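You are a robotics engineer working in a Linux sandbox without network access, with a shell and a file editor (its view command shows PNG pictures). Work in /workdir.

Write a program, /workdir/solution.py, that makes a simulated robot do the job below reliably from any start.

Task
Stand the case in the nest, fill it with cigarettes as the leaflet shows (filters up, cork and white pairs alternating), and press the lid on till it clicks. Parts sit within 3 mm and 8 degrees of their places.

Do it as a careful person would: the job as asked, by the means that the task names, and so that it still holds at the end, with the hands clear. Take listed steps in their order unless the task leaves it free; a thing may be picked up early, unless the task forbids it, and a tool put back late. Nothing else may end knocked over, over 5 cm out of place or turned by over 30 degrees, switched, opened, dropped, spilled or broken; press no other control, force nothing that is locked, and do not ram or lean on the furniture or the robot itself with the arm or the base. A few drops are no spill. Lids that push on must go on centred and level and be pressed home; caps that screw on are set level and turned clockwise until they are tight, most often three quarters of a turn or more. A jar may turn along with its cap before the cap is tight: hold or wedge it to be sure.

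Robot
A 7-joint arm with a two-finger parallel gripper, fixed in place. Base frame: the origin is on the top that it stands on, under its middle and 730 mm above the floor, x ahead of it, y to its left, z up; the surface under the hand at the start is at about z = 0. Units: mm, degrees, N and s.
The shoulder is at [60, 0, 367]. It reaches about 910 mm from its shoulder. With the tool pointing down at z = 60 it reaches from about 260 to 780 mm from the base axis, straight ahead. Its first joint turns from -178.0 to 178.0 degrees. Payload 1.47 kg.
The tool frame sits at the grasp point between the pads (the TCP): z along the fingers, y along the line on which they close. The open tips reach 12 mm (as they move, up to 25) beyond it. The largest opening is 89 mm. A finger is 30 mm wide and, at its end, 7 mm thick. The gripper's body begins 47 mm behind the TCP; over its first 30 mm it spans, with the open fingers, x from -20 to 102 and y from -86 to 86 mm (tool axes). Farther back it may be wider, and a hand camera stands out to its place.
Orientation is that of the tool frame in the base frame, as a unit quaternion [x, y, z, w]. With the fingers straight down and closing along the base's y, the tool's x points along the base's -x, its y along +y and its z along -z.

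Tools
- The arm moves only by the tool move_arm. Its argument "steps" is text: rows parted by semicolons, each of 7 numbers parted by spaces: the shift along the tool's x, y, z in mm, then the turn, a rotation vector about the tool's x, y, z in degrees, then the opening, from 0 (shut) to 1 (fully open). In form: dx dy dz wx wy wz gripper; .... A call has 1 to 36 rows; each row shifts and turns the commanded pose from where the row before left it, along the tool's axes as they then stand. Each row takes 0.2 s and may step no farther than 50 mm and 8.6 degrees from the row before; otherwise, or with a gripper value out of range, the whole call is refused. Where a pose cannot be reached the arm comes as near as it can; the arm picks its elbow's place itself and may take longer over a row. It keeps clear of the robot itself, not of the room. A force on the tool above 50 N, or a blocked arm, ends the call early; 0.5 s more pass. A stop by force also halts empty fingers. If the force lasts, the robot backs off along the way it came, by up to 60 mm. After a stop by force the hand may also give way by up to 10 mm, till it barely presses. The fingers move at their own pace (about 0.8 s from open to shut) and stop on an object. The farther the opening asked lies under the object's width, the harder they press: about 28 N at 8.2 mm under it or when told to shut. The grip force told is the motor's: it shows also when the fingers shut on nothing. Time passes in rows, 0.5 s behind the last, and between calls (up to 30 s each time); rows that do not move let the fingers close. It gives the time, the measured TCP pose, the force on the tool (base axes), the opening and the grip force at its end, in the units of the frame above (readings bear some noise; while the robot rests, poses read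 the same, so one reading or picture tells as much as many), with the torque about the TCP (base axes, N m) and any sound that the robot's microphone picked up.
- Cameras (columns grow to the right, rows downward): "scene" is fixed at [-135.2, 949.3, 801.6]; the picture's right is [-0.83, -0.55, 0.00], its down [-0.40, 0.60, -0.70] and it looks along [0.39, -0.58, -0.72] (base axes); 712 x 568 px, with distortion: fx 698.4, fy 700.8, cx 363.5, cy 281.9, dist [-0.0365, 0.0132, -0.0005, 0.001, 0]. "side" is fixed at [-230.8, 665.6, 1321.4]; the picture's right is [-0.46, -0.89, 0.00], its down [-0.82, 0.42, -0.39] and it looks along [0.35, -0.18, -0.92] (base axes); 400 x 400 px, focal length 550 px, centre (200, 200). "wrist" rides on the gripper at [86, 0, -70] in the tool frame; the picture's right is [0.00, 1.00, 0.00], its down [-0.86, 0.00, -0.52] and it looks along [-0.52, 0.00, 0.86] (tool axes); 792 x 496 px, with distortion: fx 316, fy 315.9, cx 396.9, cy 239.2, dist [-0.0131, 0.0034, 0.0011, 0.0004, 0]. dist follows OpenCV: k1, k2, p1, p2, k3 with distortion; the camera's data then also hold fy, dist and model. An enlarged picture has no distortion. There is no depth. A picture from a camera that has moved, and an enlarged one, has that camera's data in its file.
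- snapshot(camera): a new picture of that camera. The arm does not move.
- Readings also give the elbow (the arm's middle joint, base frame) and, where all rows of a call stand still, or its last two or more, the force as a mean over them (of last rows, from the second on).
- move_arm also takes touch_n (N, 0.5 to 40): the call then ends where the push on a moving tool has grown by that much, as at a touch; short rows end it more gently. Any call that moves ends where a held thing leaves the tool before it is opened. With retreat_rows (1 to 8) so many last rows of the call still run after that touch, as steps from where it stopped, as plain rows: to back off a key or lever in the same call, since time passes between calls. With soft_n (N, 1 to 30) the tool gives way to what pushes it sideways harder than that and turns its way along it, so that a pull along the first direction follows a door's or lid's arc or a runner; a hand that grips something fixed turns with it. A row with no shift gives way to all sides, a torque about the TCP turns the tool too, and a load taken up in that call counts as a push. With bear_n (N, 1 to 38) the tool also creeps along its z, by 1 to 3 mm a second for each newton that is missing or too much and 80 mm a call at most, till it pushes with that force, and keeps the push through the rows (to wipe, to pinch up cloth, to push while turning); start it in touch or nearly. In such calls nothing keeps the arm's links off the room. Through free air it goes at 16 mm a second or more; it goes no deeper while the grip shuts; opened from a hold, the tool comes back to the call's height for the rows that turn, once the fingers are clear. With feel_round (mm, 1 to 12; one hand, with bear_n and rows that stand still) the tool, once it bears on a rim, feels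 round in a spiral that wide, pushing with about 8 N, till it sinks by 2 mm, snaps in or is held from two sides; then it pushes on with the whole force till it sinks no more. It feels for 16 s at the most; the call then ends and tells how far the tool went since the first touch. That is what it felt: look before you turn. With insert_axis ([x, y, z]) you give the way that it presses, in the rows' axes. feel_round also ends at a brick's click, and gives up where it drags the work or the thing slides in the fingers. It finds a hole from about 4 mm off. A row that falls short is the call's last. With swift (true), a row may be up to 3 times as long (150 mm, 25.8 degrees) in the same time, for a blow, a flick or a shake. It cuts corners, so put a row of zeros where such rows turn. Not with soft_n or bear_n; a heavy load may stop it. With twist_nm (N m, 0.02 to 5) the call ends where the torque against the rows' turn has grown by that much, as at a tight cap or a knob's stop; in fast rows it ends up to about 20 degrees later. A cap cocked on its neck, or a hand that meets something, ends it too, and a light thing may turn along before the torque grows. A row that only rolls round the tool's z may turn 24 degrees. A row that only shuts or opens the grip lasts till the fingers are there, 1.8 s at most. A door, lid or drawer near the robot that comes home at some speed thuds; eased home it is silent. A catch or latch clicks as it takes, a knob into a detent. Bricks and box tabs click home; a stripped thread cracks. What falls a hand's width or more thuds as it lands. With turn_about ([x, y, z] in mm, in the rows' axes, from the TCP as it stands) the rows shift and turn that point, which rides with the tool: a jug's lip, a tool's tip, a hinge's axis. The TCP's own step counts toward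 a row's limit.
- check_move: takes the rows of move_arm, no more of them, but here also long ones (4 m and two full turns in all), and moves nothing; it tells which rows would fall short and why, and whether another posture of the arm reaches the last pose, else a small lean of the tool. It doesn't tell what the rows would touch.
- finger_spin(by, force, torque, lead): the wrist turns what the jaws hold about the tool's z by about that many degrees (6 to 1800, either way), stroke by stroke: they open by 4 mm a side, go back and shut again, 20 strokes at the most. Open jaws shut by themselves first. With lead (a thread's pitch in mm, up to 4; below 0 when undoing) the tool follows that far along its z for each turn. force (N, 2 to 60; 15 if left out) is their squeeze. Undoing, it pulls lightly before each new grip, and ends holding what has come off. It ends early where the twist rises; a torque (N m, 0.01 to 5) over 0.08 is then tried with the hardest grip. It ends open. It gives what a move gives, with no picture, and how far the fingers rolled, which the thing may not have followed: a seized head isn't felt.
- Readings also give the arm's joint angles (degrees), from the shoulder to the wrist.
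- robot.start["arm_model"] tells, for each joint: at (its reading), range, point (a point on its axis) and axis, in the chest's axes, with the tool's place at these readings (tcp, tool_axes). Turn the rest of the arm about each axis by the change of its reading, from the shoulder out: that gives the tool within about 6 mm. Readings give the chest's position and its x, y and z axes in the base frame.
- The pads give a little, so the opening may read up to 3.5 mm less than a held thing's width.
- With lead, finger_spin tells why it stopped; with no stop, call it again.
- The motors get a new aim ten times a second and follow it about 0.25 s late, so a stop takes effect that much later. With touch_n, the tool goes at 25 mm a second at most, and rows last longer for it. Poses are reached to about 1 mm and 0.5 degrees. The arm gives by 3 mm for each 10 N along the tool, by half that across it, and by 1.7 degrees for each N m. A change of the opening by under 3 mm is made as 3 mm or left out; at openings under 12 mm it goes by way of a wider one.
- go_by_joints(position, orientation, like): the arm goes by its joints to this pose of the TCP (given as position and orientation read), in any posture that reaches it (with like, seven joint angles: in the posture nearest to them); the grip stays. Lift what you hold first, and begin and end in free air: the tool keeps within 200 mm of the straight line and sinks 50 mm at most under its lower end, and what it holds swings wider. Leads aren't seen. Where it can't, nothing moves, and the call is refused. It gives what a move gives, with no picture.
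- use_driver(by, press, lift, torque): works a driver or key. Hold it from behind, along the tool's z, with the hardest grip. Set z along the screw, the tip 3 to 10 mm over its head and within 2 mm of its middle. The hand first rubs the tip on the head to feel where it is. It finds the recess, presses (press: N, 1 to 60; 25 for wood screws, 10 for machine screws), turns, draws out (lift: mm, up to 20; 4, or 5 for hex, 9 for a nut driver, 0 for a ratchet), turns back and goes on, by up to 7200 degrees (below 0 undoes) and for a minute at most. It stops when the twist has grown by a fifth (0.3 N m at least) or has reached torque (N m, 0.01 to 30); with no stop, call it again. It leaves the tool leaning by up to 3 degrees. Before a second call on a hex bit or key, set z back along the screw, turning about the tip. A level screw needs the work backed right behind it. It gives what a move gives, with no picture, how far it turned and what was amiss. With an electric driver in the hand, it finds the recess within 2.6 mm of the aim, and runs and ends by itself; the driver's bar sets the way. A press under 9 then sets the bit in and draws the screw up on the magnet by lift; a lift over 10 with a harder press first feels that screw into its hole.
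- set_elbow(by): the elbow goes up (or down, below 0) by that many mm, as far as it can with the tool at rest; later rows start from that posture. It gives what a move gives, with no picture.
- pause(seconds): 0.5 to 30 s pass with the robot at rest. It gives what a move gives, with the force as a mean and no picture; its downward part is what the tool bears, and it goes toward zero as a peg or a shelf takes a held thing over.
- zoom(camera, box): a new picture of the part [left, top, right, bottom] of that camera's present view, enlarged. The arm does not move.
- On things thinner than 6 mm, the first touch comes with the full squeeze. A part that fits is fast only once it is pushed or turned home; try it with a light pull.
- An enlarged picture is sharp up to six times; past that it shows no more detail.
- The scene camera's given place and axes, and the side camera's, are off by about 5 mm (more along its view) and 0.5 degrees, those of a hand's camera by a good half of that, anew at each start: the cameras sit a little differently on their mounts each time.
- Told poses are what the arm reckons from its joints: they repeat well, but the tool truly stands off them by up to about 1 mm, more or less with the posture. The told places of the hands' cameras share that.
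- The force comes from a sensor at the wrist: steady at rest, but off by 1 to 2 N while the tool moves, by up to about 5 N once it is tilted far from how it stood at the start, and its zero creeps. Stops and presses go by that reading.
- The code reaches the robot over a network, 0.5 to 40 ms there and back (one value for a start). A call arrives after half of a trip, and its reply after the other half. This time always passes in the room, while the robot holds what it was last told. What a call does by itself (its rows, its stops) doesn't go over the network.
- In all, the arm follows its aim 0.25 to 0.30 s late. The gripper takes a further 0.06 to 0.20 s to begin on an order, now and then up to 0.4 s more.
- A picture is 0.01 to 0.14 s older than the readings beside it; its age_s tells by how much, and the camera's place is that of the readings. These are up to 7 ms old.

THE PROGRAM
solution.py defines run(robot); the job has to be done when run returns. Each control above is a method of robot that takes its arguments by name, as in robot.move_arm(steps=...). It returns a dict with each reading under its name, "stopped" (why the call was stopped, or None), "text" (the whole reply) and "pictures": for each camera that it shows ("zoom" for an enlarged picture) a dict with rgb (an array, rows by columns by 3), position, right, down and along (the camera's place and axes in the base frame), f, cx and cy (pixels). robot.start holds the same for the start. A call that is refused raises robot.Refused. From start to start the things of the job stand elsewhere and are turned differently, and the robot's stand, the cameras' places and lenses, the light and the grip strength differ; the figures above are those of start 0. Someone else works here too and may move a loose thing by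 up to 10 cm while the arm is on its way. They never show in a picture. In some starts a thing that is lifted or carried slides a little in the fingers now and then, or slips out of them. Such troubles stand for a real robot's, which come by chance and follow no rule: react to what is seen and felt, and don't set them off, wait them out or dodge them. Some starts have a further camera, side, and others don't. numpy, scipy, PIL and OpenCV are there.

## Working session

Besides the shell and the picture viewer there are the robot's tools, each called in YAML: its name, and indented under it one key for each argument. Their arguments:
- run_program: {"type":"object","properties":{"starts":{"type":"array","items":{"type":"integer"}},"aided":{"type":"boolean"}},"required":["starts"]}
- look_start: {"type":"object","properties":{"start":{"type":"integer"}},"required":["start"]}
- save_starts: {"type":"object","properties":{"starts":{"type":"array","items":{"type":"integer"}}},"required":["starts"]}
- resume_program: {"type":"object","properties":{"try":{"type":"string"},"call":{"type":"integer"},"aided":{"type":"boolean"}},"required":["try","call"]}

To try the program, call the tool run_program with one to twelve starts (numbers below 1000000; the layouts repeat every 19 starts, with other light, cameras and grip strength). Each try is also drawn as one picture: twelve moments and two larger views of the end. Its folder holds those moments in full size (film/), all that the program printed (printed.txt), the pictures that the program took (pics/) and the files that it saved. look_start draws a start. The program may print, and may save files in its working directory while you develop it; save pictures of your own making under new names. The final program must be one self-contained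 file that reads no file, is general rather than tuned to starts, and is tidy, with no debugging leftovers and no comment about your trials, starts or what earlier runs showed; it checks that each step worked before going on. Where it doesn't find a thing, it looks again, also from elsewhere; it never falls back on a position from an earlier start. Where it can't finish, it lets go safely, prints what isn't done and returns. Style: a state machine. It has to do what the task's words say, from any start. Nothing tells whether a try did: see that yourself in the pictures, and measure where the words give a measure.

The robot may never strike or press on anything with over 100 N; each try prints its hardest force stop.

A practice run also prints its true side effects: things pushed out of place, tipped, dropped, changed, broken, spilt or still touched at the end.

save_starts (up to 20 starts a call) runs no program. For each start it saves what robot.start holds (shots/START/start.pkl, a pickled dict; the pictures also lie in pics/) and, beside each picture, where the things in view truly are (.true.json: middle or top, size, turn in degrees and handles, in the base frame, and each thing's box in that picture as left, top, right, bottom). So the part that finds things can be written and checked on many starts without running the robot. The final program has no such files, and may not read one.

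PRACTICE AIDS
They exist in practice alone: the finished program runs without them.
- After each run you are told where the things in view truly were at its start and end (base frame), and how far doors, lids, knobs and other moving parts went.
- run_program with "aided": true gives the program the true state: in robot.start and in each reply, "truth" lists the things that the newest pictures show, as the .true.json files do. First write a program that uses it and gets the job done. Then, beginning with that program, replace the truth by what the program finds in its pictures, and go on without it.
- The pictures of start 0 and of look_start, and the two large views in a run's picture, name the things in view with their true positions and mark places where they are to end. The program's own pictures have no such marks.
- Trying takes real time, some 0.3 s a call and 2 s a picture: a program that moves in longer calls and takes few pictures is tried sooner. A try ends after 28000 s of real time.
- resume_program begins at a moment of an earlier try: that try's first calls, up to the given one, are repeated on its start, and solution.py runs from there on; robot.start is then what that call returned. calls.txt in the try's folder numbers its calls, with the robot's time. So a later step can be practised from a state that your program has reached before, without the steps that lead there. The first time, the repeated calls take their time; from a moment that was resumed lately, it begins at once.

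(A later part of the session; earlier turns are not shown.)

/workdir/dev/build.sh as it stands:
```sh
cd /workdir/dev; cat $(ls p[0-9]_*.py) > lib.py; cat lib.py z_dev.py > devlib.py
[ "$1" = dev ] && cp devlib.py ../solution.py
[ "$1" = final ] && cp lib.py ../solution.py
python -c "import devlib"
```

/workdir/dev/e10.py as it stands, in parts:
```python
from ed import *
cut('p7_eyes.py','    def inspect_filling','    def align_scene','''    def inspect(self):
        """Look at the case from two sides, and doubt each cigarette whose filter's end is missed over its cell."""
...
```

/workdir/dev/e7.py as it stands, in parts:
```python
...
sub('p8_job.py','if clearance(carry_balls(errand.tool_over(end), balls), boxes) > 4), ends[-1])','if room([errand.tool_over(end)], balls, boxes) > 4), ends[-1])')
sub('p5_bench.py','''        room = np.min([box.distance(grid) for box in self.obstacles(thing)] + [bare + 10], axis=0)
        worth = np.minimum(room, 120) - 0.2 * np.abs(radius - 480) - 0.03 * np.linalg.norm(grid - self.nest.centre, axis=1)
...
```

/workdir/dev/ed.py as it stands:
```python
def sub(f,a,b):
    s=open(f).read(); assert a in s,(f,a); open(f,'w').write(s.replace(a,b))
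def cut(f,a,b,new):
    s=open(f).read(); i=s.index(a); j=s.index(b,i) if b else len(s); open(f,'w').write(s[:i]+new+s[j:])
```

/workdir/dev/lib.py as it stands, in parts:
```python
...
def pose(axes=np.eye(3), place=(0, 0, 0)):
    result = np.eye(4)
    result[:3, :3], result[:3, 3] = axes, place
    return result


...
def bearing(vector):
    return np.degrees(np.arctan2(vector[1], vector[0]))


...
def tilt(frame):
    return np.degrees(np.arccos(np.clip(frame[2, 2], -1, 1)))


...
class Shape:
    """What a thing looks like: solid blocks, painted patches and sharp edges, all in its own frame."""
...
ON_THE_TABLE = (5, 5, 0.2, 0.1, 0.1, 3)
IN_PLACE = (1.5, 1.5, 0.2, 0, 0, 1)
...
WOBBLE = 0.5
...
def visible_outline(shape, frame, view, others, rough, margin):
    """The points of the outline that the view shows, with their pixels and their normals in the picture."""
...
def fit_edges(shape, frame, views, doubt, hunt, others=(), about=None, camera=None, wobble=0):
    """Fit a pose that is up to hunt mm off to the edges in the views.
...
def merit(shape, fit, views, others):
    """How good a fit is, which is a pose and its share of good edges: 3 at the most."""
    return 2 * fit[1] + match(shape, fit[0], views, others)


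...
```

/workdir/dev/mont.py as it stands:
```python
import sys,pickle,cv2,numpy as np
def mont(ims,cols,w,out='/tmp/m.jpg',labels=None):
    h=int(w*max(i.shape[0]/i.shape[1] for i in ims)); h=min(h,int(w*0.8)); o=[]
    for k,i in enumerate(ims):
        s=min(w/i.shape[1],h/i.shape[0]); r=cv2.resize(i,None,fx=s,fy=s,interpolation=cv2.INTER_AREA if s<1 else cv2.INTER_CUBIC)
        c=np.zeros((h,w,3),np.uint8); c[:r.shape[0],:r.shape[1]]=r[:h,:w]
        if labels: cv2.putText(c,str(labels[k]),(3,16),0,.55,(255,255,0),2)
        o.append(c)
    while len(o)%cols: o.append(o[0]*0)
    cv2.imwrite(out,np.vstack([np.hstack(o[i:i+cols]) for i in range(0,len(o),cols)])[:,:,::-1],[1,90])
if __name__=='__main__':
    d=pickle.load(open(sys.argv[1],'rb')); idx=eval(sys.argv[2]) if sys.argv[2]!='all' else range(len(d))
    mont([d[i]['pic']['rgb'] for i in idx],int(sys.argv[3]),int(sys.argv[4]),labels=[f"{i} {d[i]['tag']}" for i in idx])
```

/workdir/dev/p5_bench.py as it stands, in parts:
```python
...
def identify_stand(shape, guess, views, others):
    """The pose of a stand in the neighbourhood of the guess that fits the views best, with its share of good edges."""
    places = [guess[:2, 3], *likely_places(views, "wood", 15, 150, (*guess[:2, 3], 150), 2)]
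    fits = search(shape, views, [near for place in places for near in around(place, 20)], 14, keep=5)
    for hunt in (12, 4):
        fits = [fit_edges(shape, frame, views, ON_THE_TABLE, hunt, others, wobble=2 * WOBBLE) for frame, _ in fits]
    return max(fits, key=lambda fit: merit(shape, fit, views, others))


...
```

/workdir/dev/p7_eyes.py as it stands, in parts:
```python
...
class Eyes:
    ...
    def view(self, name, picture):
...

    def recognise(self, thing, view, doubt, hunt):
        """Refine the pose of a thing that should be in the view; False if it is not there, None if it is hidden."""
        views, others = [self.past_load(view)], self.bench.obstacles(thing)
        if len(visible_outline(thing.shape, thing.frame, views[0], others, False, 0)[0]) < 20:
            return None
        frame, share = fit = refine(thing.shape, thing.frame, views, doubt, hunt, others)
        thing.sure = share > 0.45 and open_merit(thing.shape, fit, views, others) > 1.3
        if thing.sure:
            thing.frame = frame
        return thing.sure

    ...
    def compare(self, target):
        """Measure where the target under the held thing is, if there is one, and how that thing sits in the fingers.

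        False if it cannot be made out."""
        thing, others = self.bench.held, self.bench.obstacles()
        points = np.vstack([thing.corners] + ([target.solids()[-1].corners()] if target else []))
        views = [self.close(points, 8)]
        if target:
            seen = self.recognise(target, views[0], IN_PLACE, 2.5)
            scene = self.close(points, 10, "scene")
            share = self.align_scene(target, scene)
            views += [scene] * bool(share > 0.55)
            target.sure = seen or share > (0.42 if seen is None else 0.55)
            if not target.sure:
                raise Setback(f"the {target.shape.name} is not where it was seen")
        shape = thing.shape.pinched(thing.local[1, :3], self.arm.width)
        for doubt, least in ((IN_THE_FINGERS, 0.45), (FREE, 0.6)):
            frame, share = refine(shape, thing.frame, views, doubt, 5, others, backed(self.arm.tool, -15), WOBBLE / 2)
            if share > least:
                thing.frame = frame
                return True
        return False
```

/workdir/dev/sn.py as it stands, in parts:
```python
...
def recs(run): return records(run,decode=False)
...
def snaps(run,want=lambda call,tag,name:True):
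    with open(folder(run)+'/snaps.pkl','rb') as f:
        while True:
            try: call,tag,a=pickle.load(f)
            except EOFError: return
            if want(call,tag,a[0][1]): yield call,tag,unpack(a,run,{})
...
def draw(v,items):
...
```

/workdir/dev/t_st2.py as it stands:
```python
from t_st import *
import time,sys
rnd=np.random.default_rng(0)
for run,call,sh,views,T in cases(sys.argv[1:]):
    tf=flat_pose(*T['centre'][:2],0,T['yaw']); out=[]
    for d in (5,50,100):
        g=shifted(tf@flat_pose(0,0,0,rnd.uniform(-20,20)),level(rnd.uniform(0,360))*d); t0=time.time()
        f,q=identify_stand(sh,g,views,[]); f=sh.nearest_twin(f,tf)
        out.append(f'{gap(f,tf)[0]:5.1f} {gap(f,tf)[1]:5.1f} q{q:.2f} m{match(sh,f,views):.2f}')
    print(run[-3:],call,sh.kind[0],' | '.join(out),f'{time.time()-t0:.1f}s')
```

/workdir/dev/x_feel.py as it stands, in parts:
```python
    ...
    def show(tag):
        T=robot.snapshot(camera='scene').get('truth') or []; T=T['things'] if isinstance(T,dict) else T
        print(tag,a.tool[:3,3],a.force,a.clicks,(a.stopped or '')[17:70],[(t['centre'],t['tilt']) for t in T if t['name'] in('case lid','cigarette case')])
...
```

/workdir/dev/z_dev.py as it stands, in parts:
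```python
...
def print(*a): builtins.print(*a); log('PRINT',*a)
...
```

```bash
cd /workdir; awk '/SHIFT white/{p=1} p' runs/027_start106/log.txt | cut -c1-170 | head -24; echo ...; grep -n "idstand\|suggest\|PRINT" runs/027_start106/log.txt | tail -22 | cut -c1-170; echo;  grep -B3 -A3 "the case is not where" runs/027_start107/log.txt | cut -c1-170
```

```text
[267] PRINT SHIFT white stand [53.6 60.   0. ]
[267] choose white cigarette 24 w8/24 skew 0 lean 0/0 head 12/27 to [503.5 192.2  60.1] 0.1s
[269] racked white cigarette [461.5  96.5  60.8] tilt 0.1 moved [ 1.2 -2.1 -0. ] 0.0deg q0.13 m-0.12 err [57.5 50.5 -0.2] tilt 0
[269] PRINT fetch: the white cigarette is not where it was seen
[274] idstand white stand [324.3  18.3  23. ] tilt 0.2 moved [-53.4 -60.1   0.1] 173.9deg q0.53 m0.85 err [0.3 1.3 0. ] tilt 0
[278] idstick white cigarette [242.7  -8.9  62.3] tilt 2.7 moved [-1.6  1.5  1.1] 2.7deg q0.08 m0.02 err [-161.3  -54.9    1.3] tilt 0
[278] idstick white cigarette [242.7  -8.9  62.3] tilt 2.7 moved [-1.6  1.5  1.1] 2.7deg q0.08 m0.02 err [-161.3  -54.9    1.3] tilt 0
[278] idstick white cigarette [280.5  26.1  59.4] tilt 2.1 moved [ 2.6 -0.6 -1.7] 4.4deg q0.05 m0.00 err [-123.5  -19.9   -1.6] tilt 0
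[278] idstick white cigarette [251.6 -24.9  42.2] tilt 74.1 moved [-4.4 -1.2  2.4] 12.9deg q0.13 m0.21 err [-152.4  -70.9  -18.8] tilt 0
[283] suggest white cigarette [ 186. -158.   40.] [ 179. -210.   51.] [ 275. -163.   56.] [ 313. -184.   37.] 4.9s err [-217.5 -203.8  -20.7] tilt 0
[287] untwist [-50.5 -13.4  -1.7 157.4  -0.9  55.8 -17.6]
[289] idstick white cigarette [ 188.3 -156.4   41.2] tilt 134.6 moved [1.9 1.4 0.9] 7.0deg q0.15 m0.01 err [-215.7 -202.4  -19.8] tilt 0
[289] idstick white cigarette [ 174.4 -201.9   41.2] tilt 38.0 moved [-1.5  2.6 -0.3] 0.7deg q0.32 m0.26 err [-229.6 -247.9  -19.8] tilt 0
[293] idstick white cigarette [ 178.5 -218.7   50.5] tilt 28.9 moved [-0.1 -8.9 -0.8] 141.6deg q0.12 m0.52 err [-225.5 -264.7  -10.5] tilt 0
[293] idstick white cigarette [ 178.2 -226.4   59.5] tilt 33.3 moved [-2.3  0.8 -3.7] 179.7deg q0.32 m0.64 err [-225.8 -272.4   -1.5] tilt 0
[297] idstick white cigarette [ 279.2 -171.1   48.8] tilt 23.1 moved [ 4.1 -8.3 -7.1] 14.7deg q0.10 m0.67 err [-124.8 -217.1  -12.2] tilt 0
[297] idstick white cigarette [ 279.6 -165.6   47.4] tilt 23.9 moved [ 0.2  1.  -1.8] 2.3deg q0.32 m0.58 err [-124.4 -211.6  -13.6] tilt 0
[301] untwist [26.4 19.9  0.5 98.4  1.2 46.8 78.5]
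[312] suggest white cigarette [ 232. -161.   15.] [ 262. -206.    8.] [ 323. -280.    7.] [ 169. -169.   11.] 15.3s err [-171.9 -207.3  -46.1] tilt 0
[316] idstick white cigarette [ 223.5 -163.3   19.6] tilt 93.5 moved [-8.6 -2.1  4.7] 167.4deg q0.30 m0.20 err [-180.5 -209.3  -41.4] tilt 0
[316] idstick white cigarette [ 230.3 -170.7   48.5] tilt 21.0 moved [-0.5 -0.4  0.1] 4.8deg q0.28 m0.60 err [-173.7 -216.7  -12.5] tilt 0
[320] idstick white cigarette [ 263.9 -201.8    4.4] tilt 83.7 moved [ 2.2  4.1 -3.5] 175.0deg q0.19 m0.47 err [-140.1 -247.8  -56.6] tilt 0
[320] idstick white cigarette [ 277.1 -173.1   51.9] tilt 13.3 moved [0.5 1.4 0.6] 4.7deg q0.32 m0.70 err [-126.9 -219.1   -9.1] tilt 0
[324] idstick white cigarette [ 320.9 -282.1    4. ] tilt 90.0 moved [-2.  -2.5 -2.6] 6.4deg q0.38 m0.77 err [ -83.1 -328.1  -57. ] tilt 0
...
50:[106] PRINT fetch: the cork cigarette is not where it was seen
51:[111] idstand cork stand [658.  351.8  23.1] tilt 0.1 moved [  7.7 -97.4   0. ] 14.8deg q0.80 m0.89 err [ 0.  -0.2  0.1] tilt 0
143:[267] PRINT SHIFT white stand [53.6 60.   0. ]
146:[269] PRINT fetch: the white cigarette is not where it was seen
147:[274] idstand white stand [324.3  18.3  23. ] tilt 0.2 moved [-53.4 -60.1   0.1] 173.9deg q0.53 m0.85 err [0.3 1.3 0. ] tilt 0
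152:[283] suggest white cigarette [ 186. -158.   40.] [ 179. -210.   51.] [ 275. -163.   56.] [ 313. -184.   37.] 4.9s err [-217.5 -203.8  -20.7] tilt 0
161:[312] suggest white cigarette [ 232. -161.   15.] [ 262. -206.    8.] [ 323. -280.    7.] [ 169. -169.   11.] 15.3s err [-171.9 -207.3  -46.1] tilt 0
168:[324] PRINT fill: the white cigarette is not to be found
169:[329] idstand white stand [324.   18.5  23. ] tilt 0.1 moved [-0.2  0.2 -0.1] 0.1deg q0.58 m0.88 err [ 0.   1.5 -0. ] tilt 0
174:[338] suggest white cigarette [ 191. -155.   51.] [ 283. -158.   68.] [ 265. -201.    9.] [408.  54.  79.] 5.0s err [-212.6 -201.1   -9.8] tilt 0
182:[365] suggest white cigarette [ -5. 555.  29.] [ 94. 659.  27.] [ 21. 517.  52.] [ 78. 442. 100.] 15.0s err [-497.9  371.2  -39.4] tilt 0
189:[377] PRINT fill: the white cigarette is not to be found
190:[382] idstand white stand [324.2  18.3  23. ] tilt 0.1 moved [ 0.2 -0.2  0. ] 0.0deg q0.58 m0.87 err [ 0.2  1.3 -0. ] tilt 0
195:[391] suggest white cigarette [ 263. -204.    8.] [ 325. -274.    9.] [ 312. -186.   34.] [ 268. -175.   11.] 4.7s err [-141. -250.  -53.] tilt 0
203:[418] suggest white cigarette [ 84. 653.  23.] [194. 764.  22.] [266. 694.  32.] [176. 715.  62.] 15.1s err [-409.   469.3  -45.2] tilt 0
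210:[430] PRINT fill: the white cigarette is not to be found
211:[435] idstand white stand [324.3  18.3  23. ] tilt 0.1 moved [ 0.1 -0.1 -0. ] 0.0deg q0.57 m0.87 err [ 0.3  1.3 -0. ] tilt 0
216:[444] suggest white cigarette [ 190. -158.   42.] [ 271. -177.   16.] [ 264. -201.    9.] [ 329. -154.   53.] 5.0s err [-214.1 -203.8  -19.4] tilt 0
223:[469] suggest white cigarette [ 279. -174.   41.] [ 265. -204.   10.] [ 228. -167.   44.] [ 325. -277.    8.] 16.5s err [-124.9 -219.7  -20. ] tilt 0
231:[483] PRINT fill: the white cigarette is not to be found
232:[488] idstand white stand [324.8  19.   23. ] tilt 0.1 moved [ 0.4  0.7 -0. ] 180.0deg q0.73 m0.85 err [ 0.8  2.  -0. ] tilt 0
267:[555] PRINT Done: the case is filled and shut.

[337] grip True 8.0
[341]   target case [ 472.3 -262.3   51.8] tilt 0.0 moved [ 2.2  1.1 -0. ] 0.4deg q0.39 m0.32 err [3.3 1.7 1.8] tilt 0
[342]   scene case q0.50
[342] PRINT deliver: the case is not where it was seen
[347] identify case [ 470.6 -263.    51.4] tilt 0.6 moved [ 0.4  0.4 -0.5] 0.6deg q0.77 m0.67 err [1.6 1.  1.4] tilt 0
[350]   target case [ 472.1 -263.3   51. ] tilt 0.0 moved [ 1.8 -0.1 -0.3] 0.2deg q0.43 m0.14 err [3.1 0.7 1. ] tilt 0
[351]   scene case q0.50
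[351] PRINT deliver: the case is not where it was seen
[356] identify case [ 470.8 -263.    52. ] tilt 0.9 moved [0.6 0.2 0.6] 0.9deg q0.80 m0.54 err [1.8 1.  2. ] tilt 0
[359]   target case [ 472.5 -262.6   51.7] tilt 0.0 moved [ 2.1  0.8 -0.4] 0.1deg q0.45 m0.17 err [3.5 1.4 1.7] tilt 0
[360]   scene case q0.50
[360] PRINT deliver: the case is not where it was seen
[364]   held(1) cork cigarette [ 673.  -171.9  116.9] tilt 0.7 moved [0.6 0.2 0.5] 0.5deg q0.91 m0.26 err [1.  1.1 0.9] tilt 1
[366]   REPLY move_arm stopped in row 17: touch [672.1, -145.5, 99.0] | None [0.4, 0.2, 0.3] 8.0
[367] lowered cork cigarette [ 672.1 -171.3   11.8] [0.3 0.1 0.1]
```

```bash
cd /workdir/dev; python - <<'E'
from sn import *
from mont import mont
R=recs('027_start103')
for i in range(72,88):
    n,k,r=R[i]
    if r.get('position'): 
        T=pose(Rotation.from_quat(r['orientation']).as_matrix(),r['position']); print(i,n,k.get('steps','').count(';')+1,r['position'],f'lean {180-tilt(T):.0f} head {bearing(T[:3,0]):.0f}',r['joint angles'],(r['stopped'] or '')[:60], r['text'][-200:].split('\n')[-1][:100] if 'short' in r['text'] else '')
ims=[];lab=[]
for call,tag,a in snaps('027_start107',lambda c,t,n:t=='target' and c in (341,359)):
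    sh,frame,views,doubt,hunt,others,about,r=a
    ims.append(draw(views[0],[(sh,r[0])])); lab.append(call)
    p=recs('027_start107')[call+1][2]['pictures']['zoom']; ims.append(cv2.imdecode(p['rgb'],1)); lab.append(call+1)
mont(ims,2,600,labels=lab)
E
grep "choose cork" ../runs/027_start107/log.txt | tail -8 | cut -c1-150
```

```text
72 move_arm 1 [476.1, -270.0, 35.4] lean 38 head -33 [-41.3, 63.8, 12.9, 69.8, -10.6, 85.7, 5.8]  
73 move_arm 4 [475.3, -269.4, 85.1] lean 38 head -33 [-41.7, 57.6, 13.2, 72.6, -9.5, 89.2, 5.7]  
74 move_arm 26 [525.9, 112.2, 127.9] lean 53 head 30 [-62.2, 76.9, 69.7, 151.7, 19.9, -53.4, -90.2]  
75 move_arm 1 [525.8, 111.9, 126.4] lean 52 head 30 [-62.0, 76.9, 69.5, 151.6, 19.8, -53.4, -90.1]  
78 move_arm 4 [525.3, 112.1, 187.1] lean 52 head 30 [-65.9, 66.2, 80.9, 154.6, 31.4, -48.8, -87.5]  
79 move_arm 17 [462.7, 103.1, 245.5] lean 45 head 92 [-126.9, 11.0, 149.1, 169.7, 23.3, -27.4, -92.2] stopped in row 16: the arm was blocked (arm near the robot's 
80 pause 1 [462.8, 103.1, 245.2] lean 45 head 92 [-127.0, 11.1, 149.2, 169.6, 23.5, -27.0, -92.3]  
81 move_arm 3 [463.0, 103.3, 280.1] lean 45 head 92 [-141.2, 18.4, 169.7, 166.1, 47.7, -17.9, -111.2]  
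82 move_arm 11 [454.1, 100.9, 230.1] lean 45 head 38 [-60.0, 74.6, 98.2, 160.1, 56.9, -78.7, -102.1]  stops so far: 1
83 pause 1 [454.0, 99.9, 230.4] lean 45 head 37 [-60.1, 74.6, 98.5, 159.9, 57.6, -78.7, -102.0]  
84 move_arm 4 [453.7, 100.6, 280.0] lean 45 head 38 [-63.0, 69.3, 110.2, 157.0, 70.3, -75.5, -105.5]  
85 move_arm 36 [453.4, 99.4, 137.3] lean 45 head 38 [-54.4, 77.7, 73.6, 160.3, 32.7, -79.1, -93.9]  
86 move_arm 18 [453.8, 100.0, 101.9] lean 45 head 38 [-52.4, 82.0, 65.6, 157.9, 24.3, -80.0, -93.8] stopped in row 11: the force on the tool changed by as much  
87 pause 1 [453.4, 99.2, 101.9] lean 45 head 38 [-52.5, 81.9, 65.5, 158.0, 24.2, -80.1, -93.7]  
[221] choose cork cigarette 216 w8/24 skew 0 lean 11/0 head 5/5 to [589.8  44.2   4.2] 0.3s
[240] choose cork cigarette 24 w8/24 skew 0 lean 45/45 head 5/-91 to [ 464.5 -260.6   60.8] 0.3s
[259] choose cork cigarette 24 w8/24 skew 0 lean 10/10 head -15/-31 to [ 474.4 -268.5   60.2] 0.1s
[280] choose cork cigarette 24 w8/24 skew 0 lean 30/30 head -11/-31 to [ 451.6 -281.6   60.4] 0.1s
[291] choose cork cigarette 24 w8/24 skew 0 lean 20/20 head -17/-31 to [ 451.6 -281.6   60.4] 0.1s
[310] choose cork cigarette 24 w8/24 skew 0 lean 20/20 head -16/-31 to [ 462.5 -288.2   60.8] 0.1s
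[332] choose cork cigarette 24 w8/24 skew 0 lean 35/55 head 32/44 to [ 462.5 -288.2   60.8] 0.7s
[377] choose cork cigarette 24 w8/24 skew 0 lean 1/0 head 35/-31 to [ 462.4 -288.3   59.9] 0.0s
```

View /tmp/m.jpg

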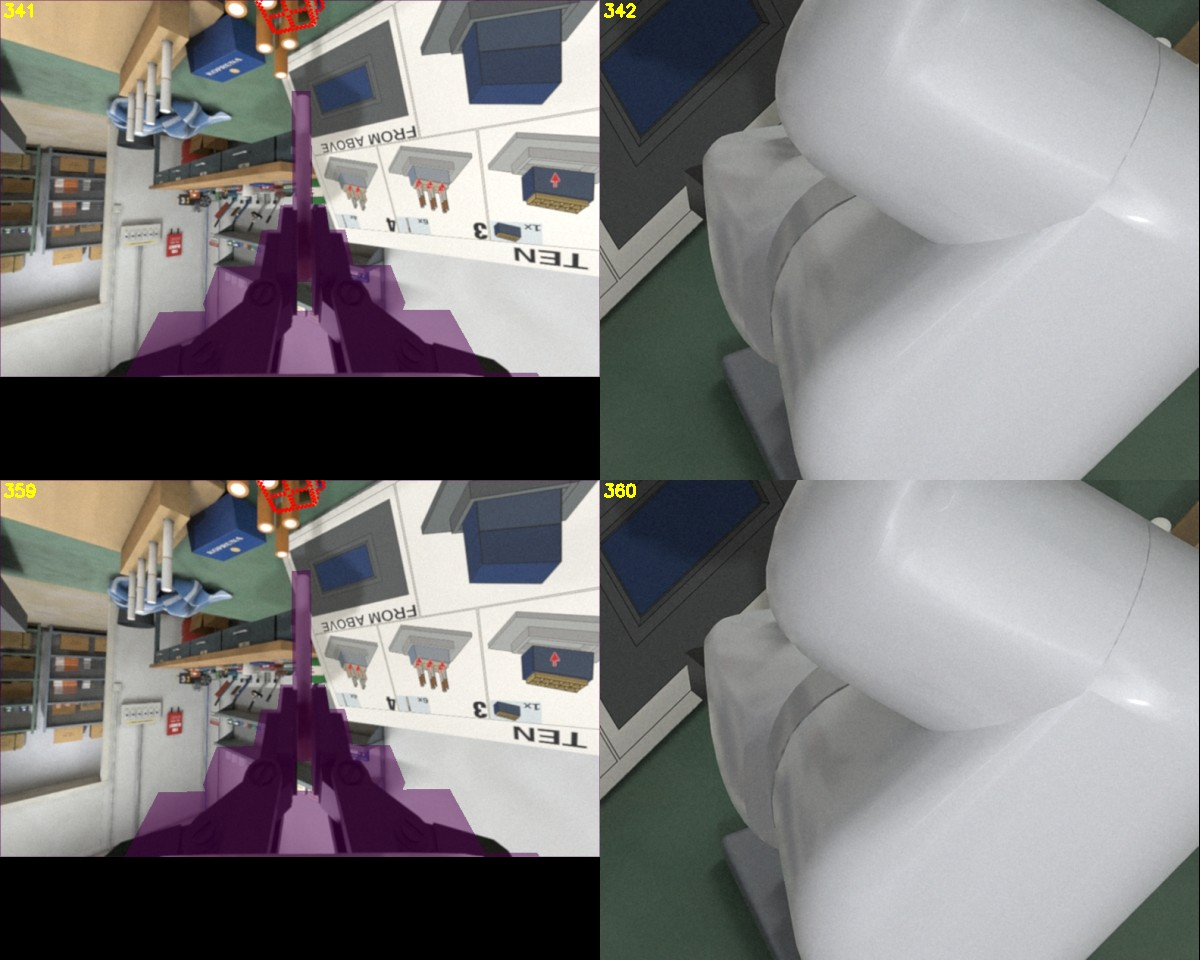

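```bash
cd /workdir/dev; python - <<'E'
from ed import *
sub('p5_bench.py','''    for hunt in (12, 4):
        fits = [fit_edges(shape, frame, views, ON_THE_TABLE, hunt, others, wobble=2 * WOBBLE) for frame, _ in fits]
''','''    for hunt, twins in ((12, [np.eye(4)]), (4, Shape.twins)):
        fits = [fit_edges(shape, frame @ twin, views, ON_THE_TABLE, hunt, others, wobble=2 * WOBBLE)
                for frame, _ in fits for twin in twins]
''')
E
sh build.sh; python t_st2.py 027_start106 027_start97 | grep " w "; python - <<'E'
from sn import *
import glob
out=[]
for run in ['027_start107','027_start103','027_start106','026_start96','026_start99','026_start101','026_start98','025_start82']:
  for call,tag,a in snaps(run,lambda c,t,n:t=='target'):
    sh,frame,views,doubt,hunt,others,about,r=a
    n=len(visible_outline(sh,frame,views[0],others,False,0)[0]); ok=r[1]>.45 and merit(sh,r,views,others)>1.3
    out.append((sh.name,ok,n,run[-3:],call))
  recs.cache_clear()
print('bad',[(s,n,r,c) for s,ok,n,r,c in out if not ok])
for name in ('nest','case'): print(name,sorted(n for s,ok,n,r,c in out if ok and s==name)[:24])
E
```

```text
106 37 w   1.4   0.1 q0.65 m0.66 |   1.4   0.1 q0.65 m0.66 |   1.4   0.1 q0.65 m0.66 1.6s
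106 274 w   1.3   0.2 q0.74 m0.86 |   1.3   0.2 q0.74 m0.86 |   1.3   0.2 q0.74 m0.86 1.5s
106 329 w   1.4   0.1 q0.81 m0.89 |   1.4   0.1 q0.81 m0.89 |   1.4   0.1 q0.81 m0.89 1.7s
106 382 w   1.3   0.1 q0.83 m0.88 |   1.3   0.1 q0.83 m0.88 |   1.3   0.1 q0.83 m0.88 1.5s
106 435 w   1.3   0.1 q0.80 m0.88 |   1.3   0.1 q0.80 m0.88 |   1.3   0.1 q0.80 m0.88 1.5s
106 488 w   2.1   0.1 q0.71 m0.81 |   2.1   0.1 q0.71 m0.81 |   2.1   0.1 q0.71 m0.81 1.5s
t97 39 w   1.9   0.4 q0.67 m0.67 |   1.9   0.4 q0.67 m0.67 |   1.9   0.4 q0.68 m0.67 1.4s
t97 221 w   2.0   0.1 q0.64 m0.88 |   2.0   0.1 q0.65 m0.88 |   2.0   0.1 q0.64 m0.88 1.4s
bad [('nest', 208, '107', 58), ('case', 52, '107', 341), ('case', 49, '107', 350), ('case', 52, '107', 359), ('nest', 75, '103', 76), ('nest', 105, '106', 59), ('nest', 115, 't96', 62), ('case', 317, 't96', 235), ('nest', 115, 't99', 58), ('case', 146, 't99', 338), ('case', 291, '101', 240), ('case', 247, 't98', 284)]
nest [36, 36, 37, 37, 38, 38, 38, 38, 38, 83, 87, 91, 91, 97, 99, 100, 101, 101, 101, 102, 103, 104, 105, 113]
case [142, 163, 173, 173, 205, 207, 208, 208, 211, 212, 212, 213, 214, 216, 217, 217, 217, 218, 219, 219, 222, 223, 227, 227]
```

```bash
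cd /workdir/dev; python - <<'E'
from ed import *
sub('p7_eyes.py','''    def recognise(self, thing, view, doubt, hunt):
        """Refine the pose of a thing that should be in the view; False if it is not there, None if it is hidden."""
''','''    def recognise(self, thing, view, doubt, hunt, least=20):
        """Refine the pose of a thing that should be in the view.

        False if it is not there, None if fewer than least points of its outline can show."""
''')
sub('p7_eyes.py','others, False, 0)[0]) < 20:','others, False, 0)[0]) < least:')
sub('p7_eyes.py','self.recognise(target, views[0], IN_PLACE, 2.5)','self.recognise(target, views[0], IN_PLACE, 2.5, least=60)')
E
sh build.sh; awk '/SHIFT nest/{p=1} p' ../runs/027_start107/log.txt | grep -v "scene \|idstick" | cut -c1-175 | head -62
```

```text
[49] PRINT SHIFT nest [12.5 78.6  0. ]
[49] choose case 2 w72/88 skew 0 lean 60/30 head 55/-34 to [ 481.8 -185.3   14. ] 0.7s
[51] confirm case [ 168.8 -358.6   19.2] tilt 89.9 moved [-0.2  0.  -0.1] 0.5deg q0.84 m0.92 err [ 0.8 -0.6  1.2] tilt 90
[54] grip True 71.2
[58]   target nest [ 482.3 -184.9   18. ] tilt 0.0 moved [ 0.5  0.4 -0. ] 0.1deg q0.11 m-0.23 err [14.3 80.1  0. ] tilt 0
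[59] PRINT deliver: the nest is not where it was seen
[63]   REPLY move_arm stopped in row 8: the held thing left the tool [483.9, -187.3, 212.4] | thud [0.0, -0.1, -0.3] 63.6
[64] PRINT recover: the thing slipped out of the fingers
[69] identify nest [ 477.7 -249.3   17.9] tilt 0.0 moved [ -4.2 -64.   -0.1] 2.4deg q0.71 m0.79 err [ 9.7 15.7 -0.1] tilt 0
[73] identify case [ 464.3 -117.1   55.5] tilt 178.6 moved [-16.8  68.3  15.5] 149.7deg q0.46 m0.23 err [20.3 -6.1 37.5] tilt 90
[78] suggest case [ 448. -107.   21.] 2.2s err [3.7 3.5 2.7] tilt 90
[82] identify case [ 445.2 -110.    18.7] tilt 89.5 moved [-2.6 -2.5 -2. ] 5.2deg q0.74 m0.93 err [1.2 1.  0.7] tilt 90
[82] choose case 2 w72/88 skew 0 lean 59/30 head -93/-31 to [ 477.7 -249.3   13.9] 0.4s
[84] confirm case [ 445.1 -109.3   18.3] tilt 89.6 moved [-0.1  0.7 -0.4] 0.6deg q0.83 m0.93 err [1.1 1.7 0.3] tilt 90
[87] grip True 71.2
[91]   target nest [ 477.4 -250.8   18. ] tilt 0.0 moved [-0.2 -1.4  0.1] 0.0deg q0.63 m0.37 err [ 9.4 14.2 -0. ] tilt 0
[92]   held(1) case [ 478.3 -249.7  107.4] tilt 0.4 moved [ 0.3 -0.6 -0.7] 0.3deg q0.78 m0.84 err [ 1.3 -0.7  1.4] tilt 1
[95]   target nest [ 476.3 -252.1   18. ] tilt 0.0 moved [-1.1 -1.3  0. ] 0.1deg q0.73 m0.37 err [ 8.3 12.9 -0. ] tilt 0
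[96]   held(1) case [ 478.2 -251.    83.3] tilt 0.6 moved [ 0.8 -0.4  0.3] 0.4deg q0.79 m0.78 err [ 2.2 -1.   1.3] tilt 0
[98]   REPLY move_arm stopped in row 8: touch [491.5, -260.6, 98.9] | None [-0.1, -0.1, 0.1] 71.2
[102]   target nest [ 476.3 -252.6   18. ] tilt 0.0 moved [-0.  -0.5 -0. ] 0.0deg q0.75 m0.38 err [ 8.3 12.4 -0. ] tilt 0
[103]   held(2) case [ 475.  -250.5   82.8] tilt 0.4 moved [-1.2  1.4 -0.2] 0.6deg q0.68 m0.81 err [1.  0.5 0.8] tilt 0
[105]   REPLY move_arm stopped in row 9: touch [490.8, -261.6, 99.0] | None [-0.1, 0.0, -0.1] 71.2
[109]   target nest [ 475.6 -252.4   17.7] tilt 0.0 moved [-0.6  0.1 -0.3] 0.1deg q0.73 m0.40 err [ 7.6 12.6 -0.3] tilt 0
[110]   held(2) case [ 475.7 -251.6   82.3] tilt 0.5 moved [-0.1  1.  -0.4] 0.3deg q0.65 m0.86 err [0.7 1.4 0.3] tilt 1
[112]   REPLY move_arm stopped in row 9: touch [493.4, -264.7, 98.8] | None [-0.2, 0.0, 0.2] 71.2
[116]   target nest [ 475.7 -252.3   17.6] tilt 0.0 moved [ 0.1  0.2 -0. ] 0.1deg q0.77 m0.39 err [ 7.7 12.7 -0.4] tilt 0
[117]   held(1) case [ 477.2 -253.8   83.8] tilt 0.8 moved [ 1.5 -2.   0.8] 1.6deg q0.75 m0.76 err [ 2.2 -0.8  1.8] tilt 0
[119]   REPLY move_arm stopped in row 7: touch [485.7, -258.8, 99.5] | None [-0.1, -0.3, 0.2] 71.2
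[123]   target nest [ 475.4 -252.3   17.6] tilt 0.0 moved [-0.3 -0.  -0.1] 0.0deg q0.77 m0.50 err [ 7.4 12.7 -0.4] tilt 0
[124]   held(2) case [ 474.9 -251.    81.5] tilt 2.6 moved [-0.9  1.8 -1.2] 2.3deg q0.65 m0.84 err [0.9 1.  0.5] tilt 1
[126]   REPLY move_arm stopped in row 9: touch [493.8, -265.3, 98.7] | None [-0.3, -0.1, 0.6] 71.2
[128] PRINT deliver: the case does not go in
[133] identify nest [ 469.7 -263.7   18. ] tilt 0.0 moved [ -5.7 -11.4   0.4] 0.0deg q0.99 m0.98 err [ 1.7  1.3 -0. ] tilt 0
[136]   target nest [ 469.1 -264.2   18. ] tilt 0.0 moved [-0.5 -0.5  0.1] 0.1deg q0.89 m0.77 err [1.1 0.8 0. ] tilt 0
[137]   held(2) case [ 469.6 -264.7  108.9] tilt 1.4 moved [-0.1 -1.   0.8] 1.6deg q0.71 m0.84 err [1.6 0.3 0.9] tilt 1
[140]   target nest [ 469.4 -264.5   18.4] tilt 0.0 moved [ 0.2 -0.3  0.4] 0.0deg q0.92 m0.85 err [1.4 0.5 0.4] tilt 0
[141]   held(2) case [ 468.9 -264.7   82.8] tilt 0.7 moved [ 0.  -0.3 -0. ] 0.4deg q0.79 m0.84 err [0.9 0.3 0.8] tilt 1
[143]   REPLY move_arm stopped in row 13: touch [485.2, -274.0, 76.7] | None [0.1, -0.3, 0.0] 71.2
[144] lowered case [ 469.9 -264.8   15. ] [ 0.1 -0.2 -0.1]
[150] identify case [ 470.4 -264.7   51.3] tilt 0.6 moved [0.4 0.1 0.3] 0.8deg q0.78 m0.84 err [1.4 0.3 1.3] tilt 0
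[150] choose cork cigarette 24 w8/24 skew 0 lean 0/0 head -15/-31 to [ 477.7 -239.8   60.3] 0.1s
[152] racked cork cigarette [ 670.1 -174.4   61.4] tilt 0.3 moved [-1.3 -2.1  0. ] 0.1deg q0.93 m0.76 err [0.1 0.6 0.4] tilt 0
[155] grip True 7.6
[159]   target case [ 470.3 -264.4   51.3] tilt 0.0 moved [0.3 0.2 0. ] 0.0deg q0.67 m0.88 err [1.3 0.6 1.3] tilt 0
[160]   held(2) cork cigarette [ 479.3 -240.2  183.4] tilt 0.4 moved [ 1.4 -0.7  0.4] 0.3deg q0.87 m0.67 err [ 1.3 -0.2  0.4] tilt 0
[163]   target case [ 469.8 -264.5   51.3] tilt 0.0 moved [-0.4 -0.1  0. ] 0.0deg q0.72 m0.92 err [0.8 0.5 1.3] tilt 0
[164]   held(2) cork cigarette [ 477.4 -240.   145.2] tilt 0.3 moved [-0.6  0.1  0.1] 0.1deg q0.89 m0.69 err [0.4 0.  1.2] tilt 1
[166]   REPLY move_arm stopped in row 22: touch [477.1, -239.6, 125.5] | None [0.3, -0.1, 0.3] 7.6
[167] lowered cork cigarette [ 476.7 -239.7   19. ] [ 0.2 -0.1  0.3]
[170] incell cork cigarette [ 476.9 -239.7   69.5] tilt 0.3 moved [-0.6  0.   0.2] 0.3deg q0.98 m0.90 err [0.9 0.3 1.5] tilt 0
[170] choose cork cigarette 24 w8/24 skew 0 lean 0/0 head -15/-31 to [ 488.3 -246.3   60.3] 0.0s
[172] racked cork cigarette [ 670.3 -253.8   61.1] tilt 0.3 moved [-0.6 -1.5  0. ] 0.1deg q0.97 m0.69 err [0.3 1.2 0.1] tilt 0
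[175] grip True 7.6
[179]   target case [ 469.9 -263.7   51.7] tilt 0.0 moved [0.1 0.8 0.4] 0.3deg q0.72 m0.89 err [0.9 1.3 1.7] tilt 0
[180]   held(2) cork cigarette [ 489.3 -247.6  184.7] tilt 0.2 moved [ 0.9 -0.4  1.2] 0.2deg q0.86 m0.70 err [1.3 0.4 0.7] tilt 0
[183]   target case [ 469.9 -263.8   51.8] tilt 0.0 moved [-0.1 -0.1  0.1] 0.0deg q0.81 m0.91 err [0.9 1.2 1.8] tilt 0
[184]   held(2) cork cigarette [ 488.7 -245.1  145.9] tilt 0.2 moved [ 0.1 -0.1  0.3] 0.1deg q0.87 m0.68 err [ 1.7 -0.1  1.9] tilt 0
[186] lowered cork cigarette [ 488.  -245.4   44.7] [ 0.1  0.  -0.1]
[189] incell cork cigarette [ 488.  -245.1   69.8] tilt 0.3 moved [-0.3  0.4  0. ] 0.3deg q0.98 m0.79 err [ 1.  -0.1  1.8] tilt 0
[189] choose cork cigarette 24 w8/24 skew 0 lean 10/10 head -15/-31 to [ 464.5 -260.6   60.8] 0.1s
[191] racked cork cigarette [ 725.6 -174.2   61.4] tilt 0.4 moved [-0.9 -1.5 -0. ] 0.1deg q0.95 m0.67 err [0.6 0.8 0.4] tilt 0
```

```bash
cd /workdir/dev && ls -la && cat build.sh && wc -l p*.py
```

```text
total 1788
drwxr-xr-x 4 agent agent    4096 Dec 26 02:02 .
drwxr-xr-x 7 agent agent    4096 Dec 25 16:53 ..
-rw-r--r-- 1 agent agent 1174770 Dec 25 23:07 bench49.pkl
-rw-r--r-- 1 agent agent     198 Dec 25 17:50 build.sh
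-rw-r--r-- 1 agent agent    1420 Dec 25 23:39 chk.py
-rw-r--r-- 1 agent agent  124251 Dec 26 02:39 devlib.py
-rw-r--r-- 1 agent agent     757 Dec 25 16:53 e1.py
-rw-r--r-- 1 agent agent    2606 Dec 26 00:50 e10.py
-rw-r--r-- 1 agent agent    1548 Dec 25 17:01 e2.py
-rw-r--r-- 1 agent agent    2067 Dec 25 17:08 e3.py
-rw-r--r-- 1 agent agent    2245 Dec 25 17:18 e4.py
-rw-r--r-- 1 agent agent    2593 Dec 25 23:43 e5.py
-rw-r--r-- 1 agent agent    4499 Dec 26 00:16 e6.py
-rw-r--r-- 1 agent agent    4307 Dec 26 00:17 e7.py
-rw-r--r-- 1 agent agent    2182 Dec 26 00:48 e8.py
-rw-r--r-- 1 agent agent    2040 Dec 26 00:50 e9.py
-rw-r--r-- 1 agent agent     217 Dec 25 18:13 ed.py
-rw-r--r-- 1 agent agent     249 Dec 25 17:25 ld.py
-rw-r--r-- 1 agent agent  116226 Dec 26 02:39 lib.py
-rw-r--r-- 1 agent agent     892 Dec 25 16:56 mont.py
-rw-r--r-- 1 agent agent     896 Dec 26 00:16 mv.py
drwxr-xr-x 3 agent agent    4096 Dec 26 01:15 old
-rw-r--r-- 1 agent agent    6130 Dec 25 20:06 p1_geometry.py
-rw-r--r-- 1 agent agent    9115 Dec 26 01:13 p2_arm.py
-rw-r--r-- 1 agent agent   13212 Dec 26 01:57 p3_shapes.py
-rw-r--r-- 1 agent agent   30798 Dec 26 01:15 p4_vision.py
-rw-r--r-- 1 agent agent   12274 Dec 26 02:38 p5_bench.py
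-rw-r--r-- 1 agent agent   15069 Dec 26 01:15 p6_planner.py
-rw-r--r-- 1 agent agent   12975 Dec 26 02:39 p7_eyes.py
-rw-r--r-- 1 agent agent   16653 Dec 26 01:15 p8_job.py
-rw-r--r-- 1 agent agent     175 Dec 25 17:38 par.sh
-rw-r--r-- 1 agent agent    1260 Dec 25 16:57 rect.py
-rw-r--r-- 1 agent agent     204 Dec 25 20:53 resnap.py
-rw-r--r-- 1 agent agent    1491 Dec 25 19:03 rp.py
-rw-r--r-- 1 agent agent    1948 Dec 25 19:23 slides.py
-rw-r--r-- 1 agent agent    2224 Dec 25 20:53 sn.py
-rw-r--r-- 1 agent agent     452 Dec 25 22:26 st.py
-rw-r--r-- 1 agent agent    1210 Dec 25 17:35 t_cal.py
-rw-r--r-- 1 agent agent     921 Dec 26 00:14 t_cal2.py
-rw-r--r-- 1 agent agent     976 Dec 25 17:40 t_close.py
-rw-r--r-- 1 agent agent    2694 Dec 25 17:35 t_dims.py
-rw-r--r-- 1 agent agent     684 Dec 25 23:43 t_e4e.py
-rw-r--r-- 1 agent agent    1412 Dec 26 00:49 t_end.py
-rw-r--r-- 1 agent agent     474 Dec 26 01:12 t_h4.py
-rw-r--r-- 1 agent agent    1616 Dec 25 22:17 t_held.py
-rw-r--r-- 1 agent agent     723 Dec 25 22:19 t_held2.py
-rw-r--r-- 1 agent agent     865 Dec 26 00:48 t_held3.py
-rw-r--r-- 1 agent agent     423 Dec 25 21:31 t_id.py
-rw-r--r-- 1 agent agent    2090 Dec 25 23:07 t_lying.py
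-rw-r--r-- 1 agent agent    3895 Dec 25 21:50 t_plan.py
-rw-r--r-- 1 agent agent    1335 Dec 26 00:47 t_sq.py
-rw-r--r-- 1 agent agent    1351 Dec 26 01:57 t_st.py
-rw-r--r-- 1 agent agent     535 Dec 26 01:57 t_st2.py
-rw-r--r-- 1 agent agent     502 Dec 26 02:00 t_st3.py
-rw-r--r-- 1 agent agent    1312 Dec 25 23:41 t_stick.py
-rw-r--r-- 1 agent agent     482 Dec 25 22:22 t_sug.py
-rw-r--r-- 1 agent agent     965 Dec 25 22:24 t_sug2.py
-rw-r--r-- 1 agent agent     788 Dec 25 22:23 t_sug3.py
-rw-r--r-- 1 agent agent    1478 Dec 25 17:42 t_survey.py
-rw-r--r-- 1 agent agent    1713 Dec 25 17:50 t_util.py
-rw-r--r-- 1 agent agent     755 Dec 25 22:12 v.py
drwxr-xr-x 2 agent agent    4096 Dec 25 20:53 v16
-rw-r--r-- 1 agent agent     479 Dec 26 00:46 v2.py
-rw-r--r-- 1 agent agent     254 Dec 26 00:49 v3.py
-rw-r--r-- 1 agent agent    1443 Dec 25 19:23 why.py
-rw-r--r-- 1 agent agent    1713 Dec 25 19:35 why2.py
-rw-r--r-- 1 agent agent    1044 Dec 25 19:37 why3.py
-rw-r--r-- 1 agent agent     816 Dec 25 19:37 why4.py
-rw-r--r-- 1 agent agent     976 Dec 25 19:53 why5.py
-rw-r--r-- 1 agent agent     914 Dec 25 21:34 why6.py
-rw-r--r-- 1 agent agent    1274 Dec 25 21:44 why7.py
-rw-r--r-- 1 agent agent    1254 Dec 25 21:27 x_feel.py
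-rw-r--r-- 1 agent agent    3267 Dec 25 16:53 xlib.py
-rw-r--r-- 1 agent agent    8025 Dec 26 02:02 z_dev.py
cd /workdir/dev; cat $(ls p[0-9]_*.py) > lib.py; cat lib.py z_dev.py > devlib.py
[ "$1" = dev ] && cp devlib.py ../solution.py
[ "$1" = final ] && cp lib.py ../solution.py
python -c "import devlib"
   179 p1_geometry.py
   199 p2_arm.py
   263 p3_shapes.py
   575 p4_vision.py
   242 p5_bench.py
   265 p6_planner.py
   244 p7_eyes.py
   360 p8_job.py
  2327 total
```

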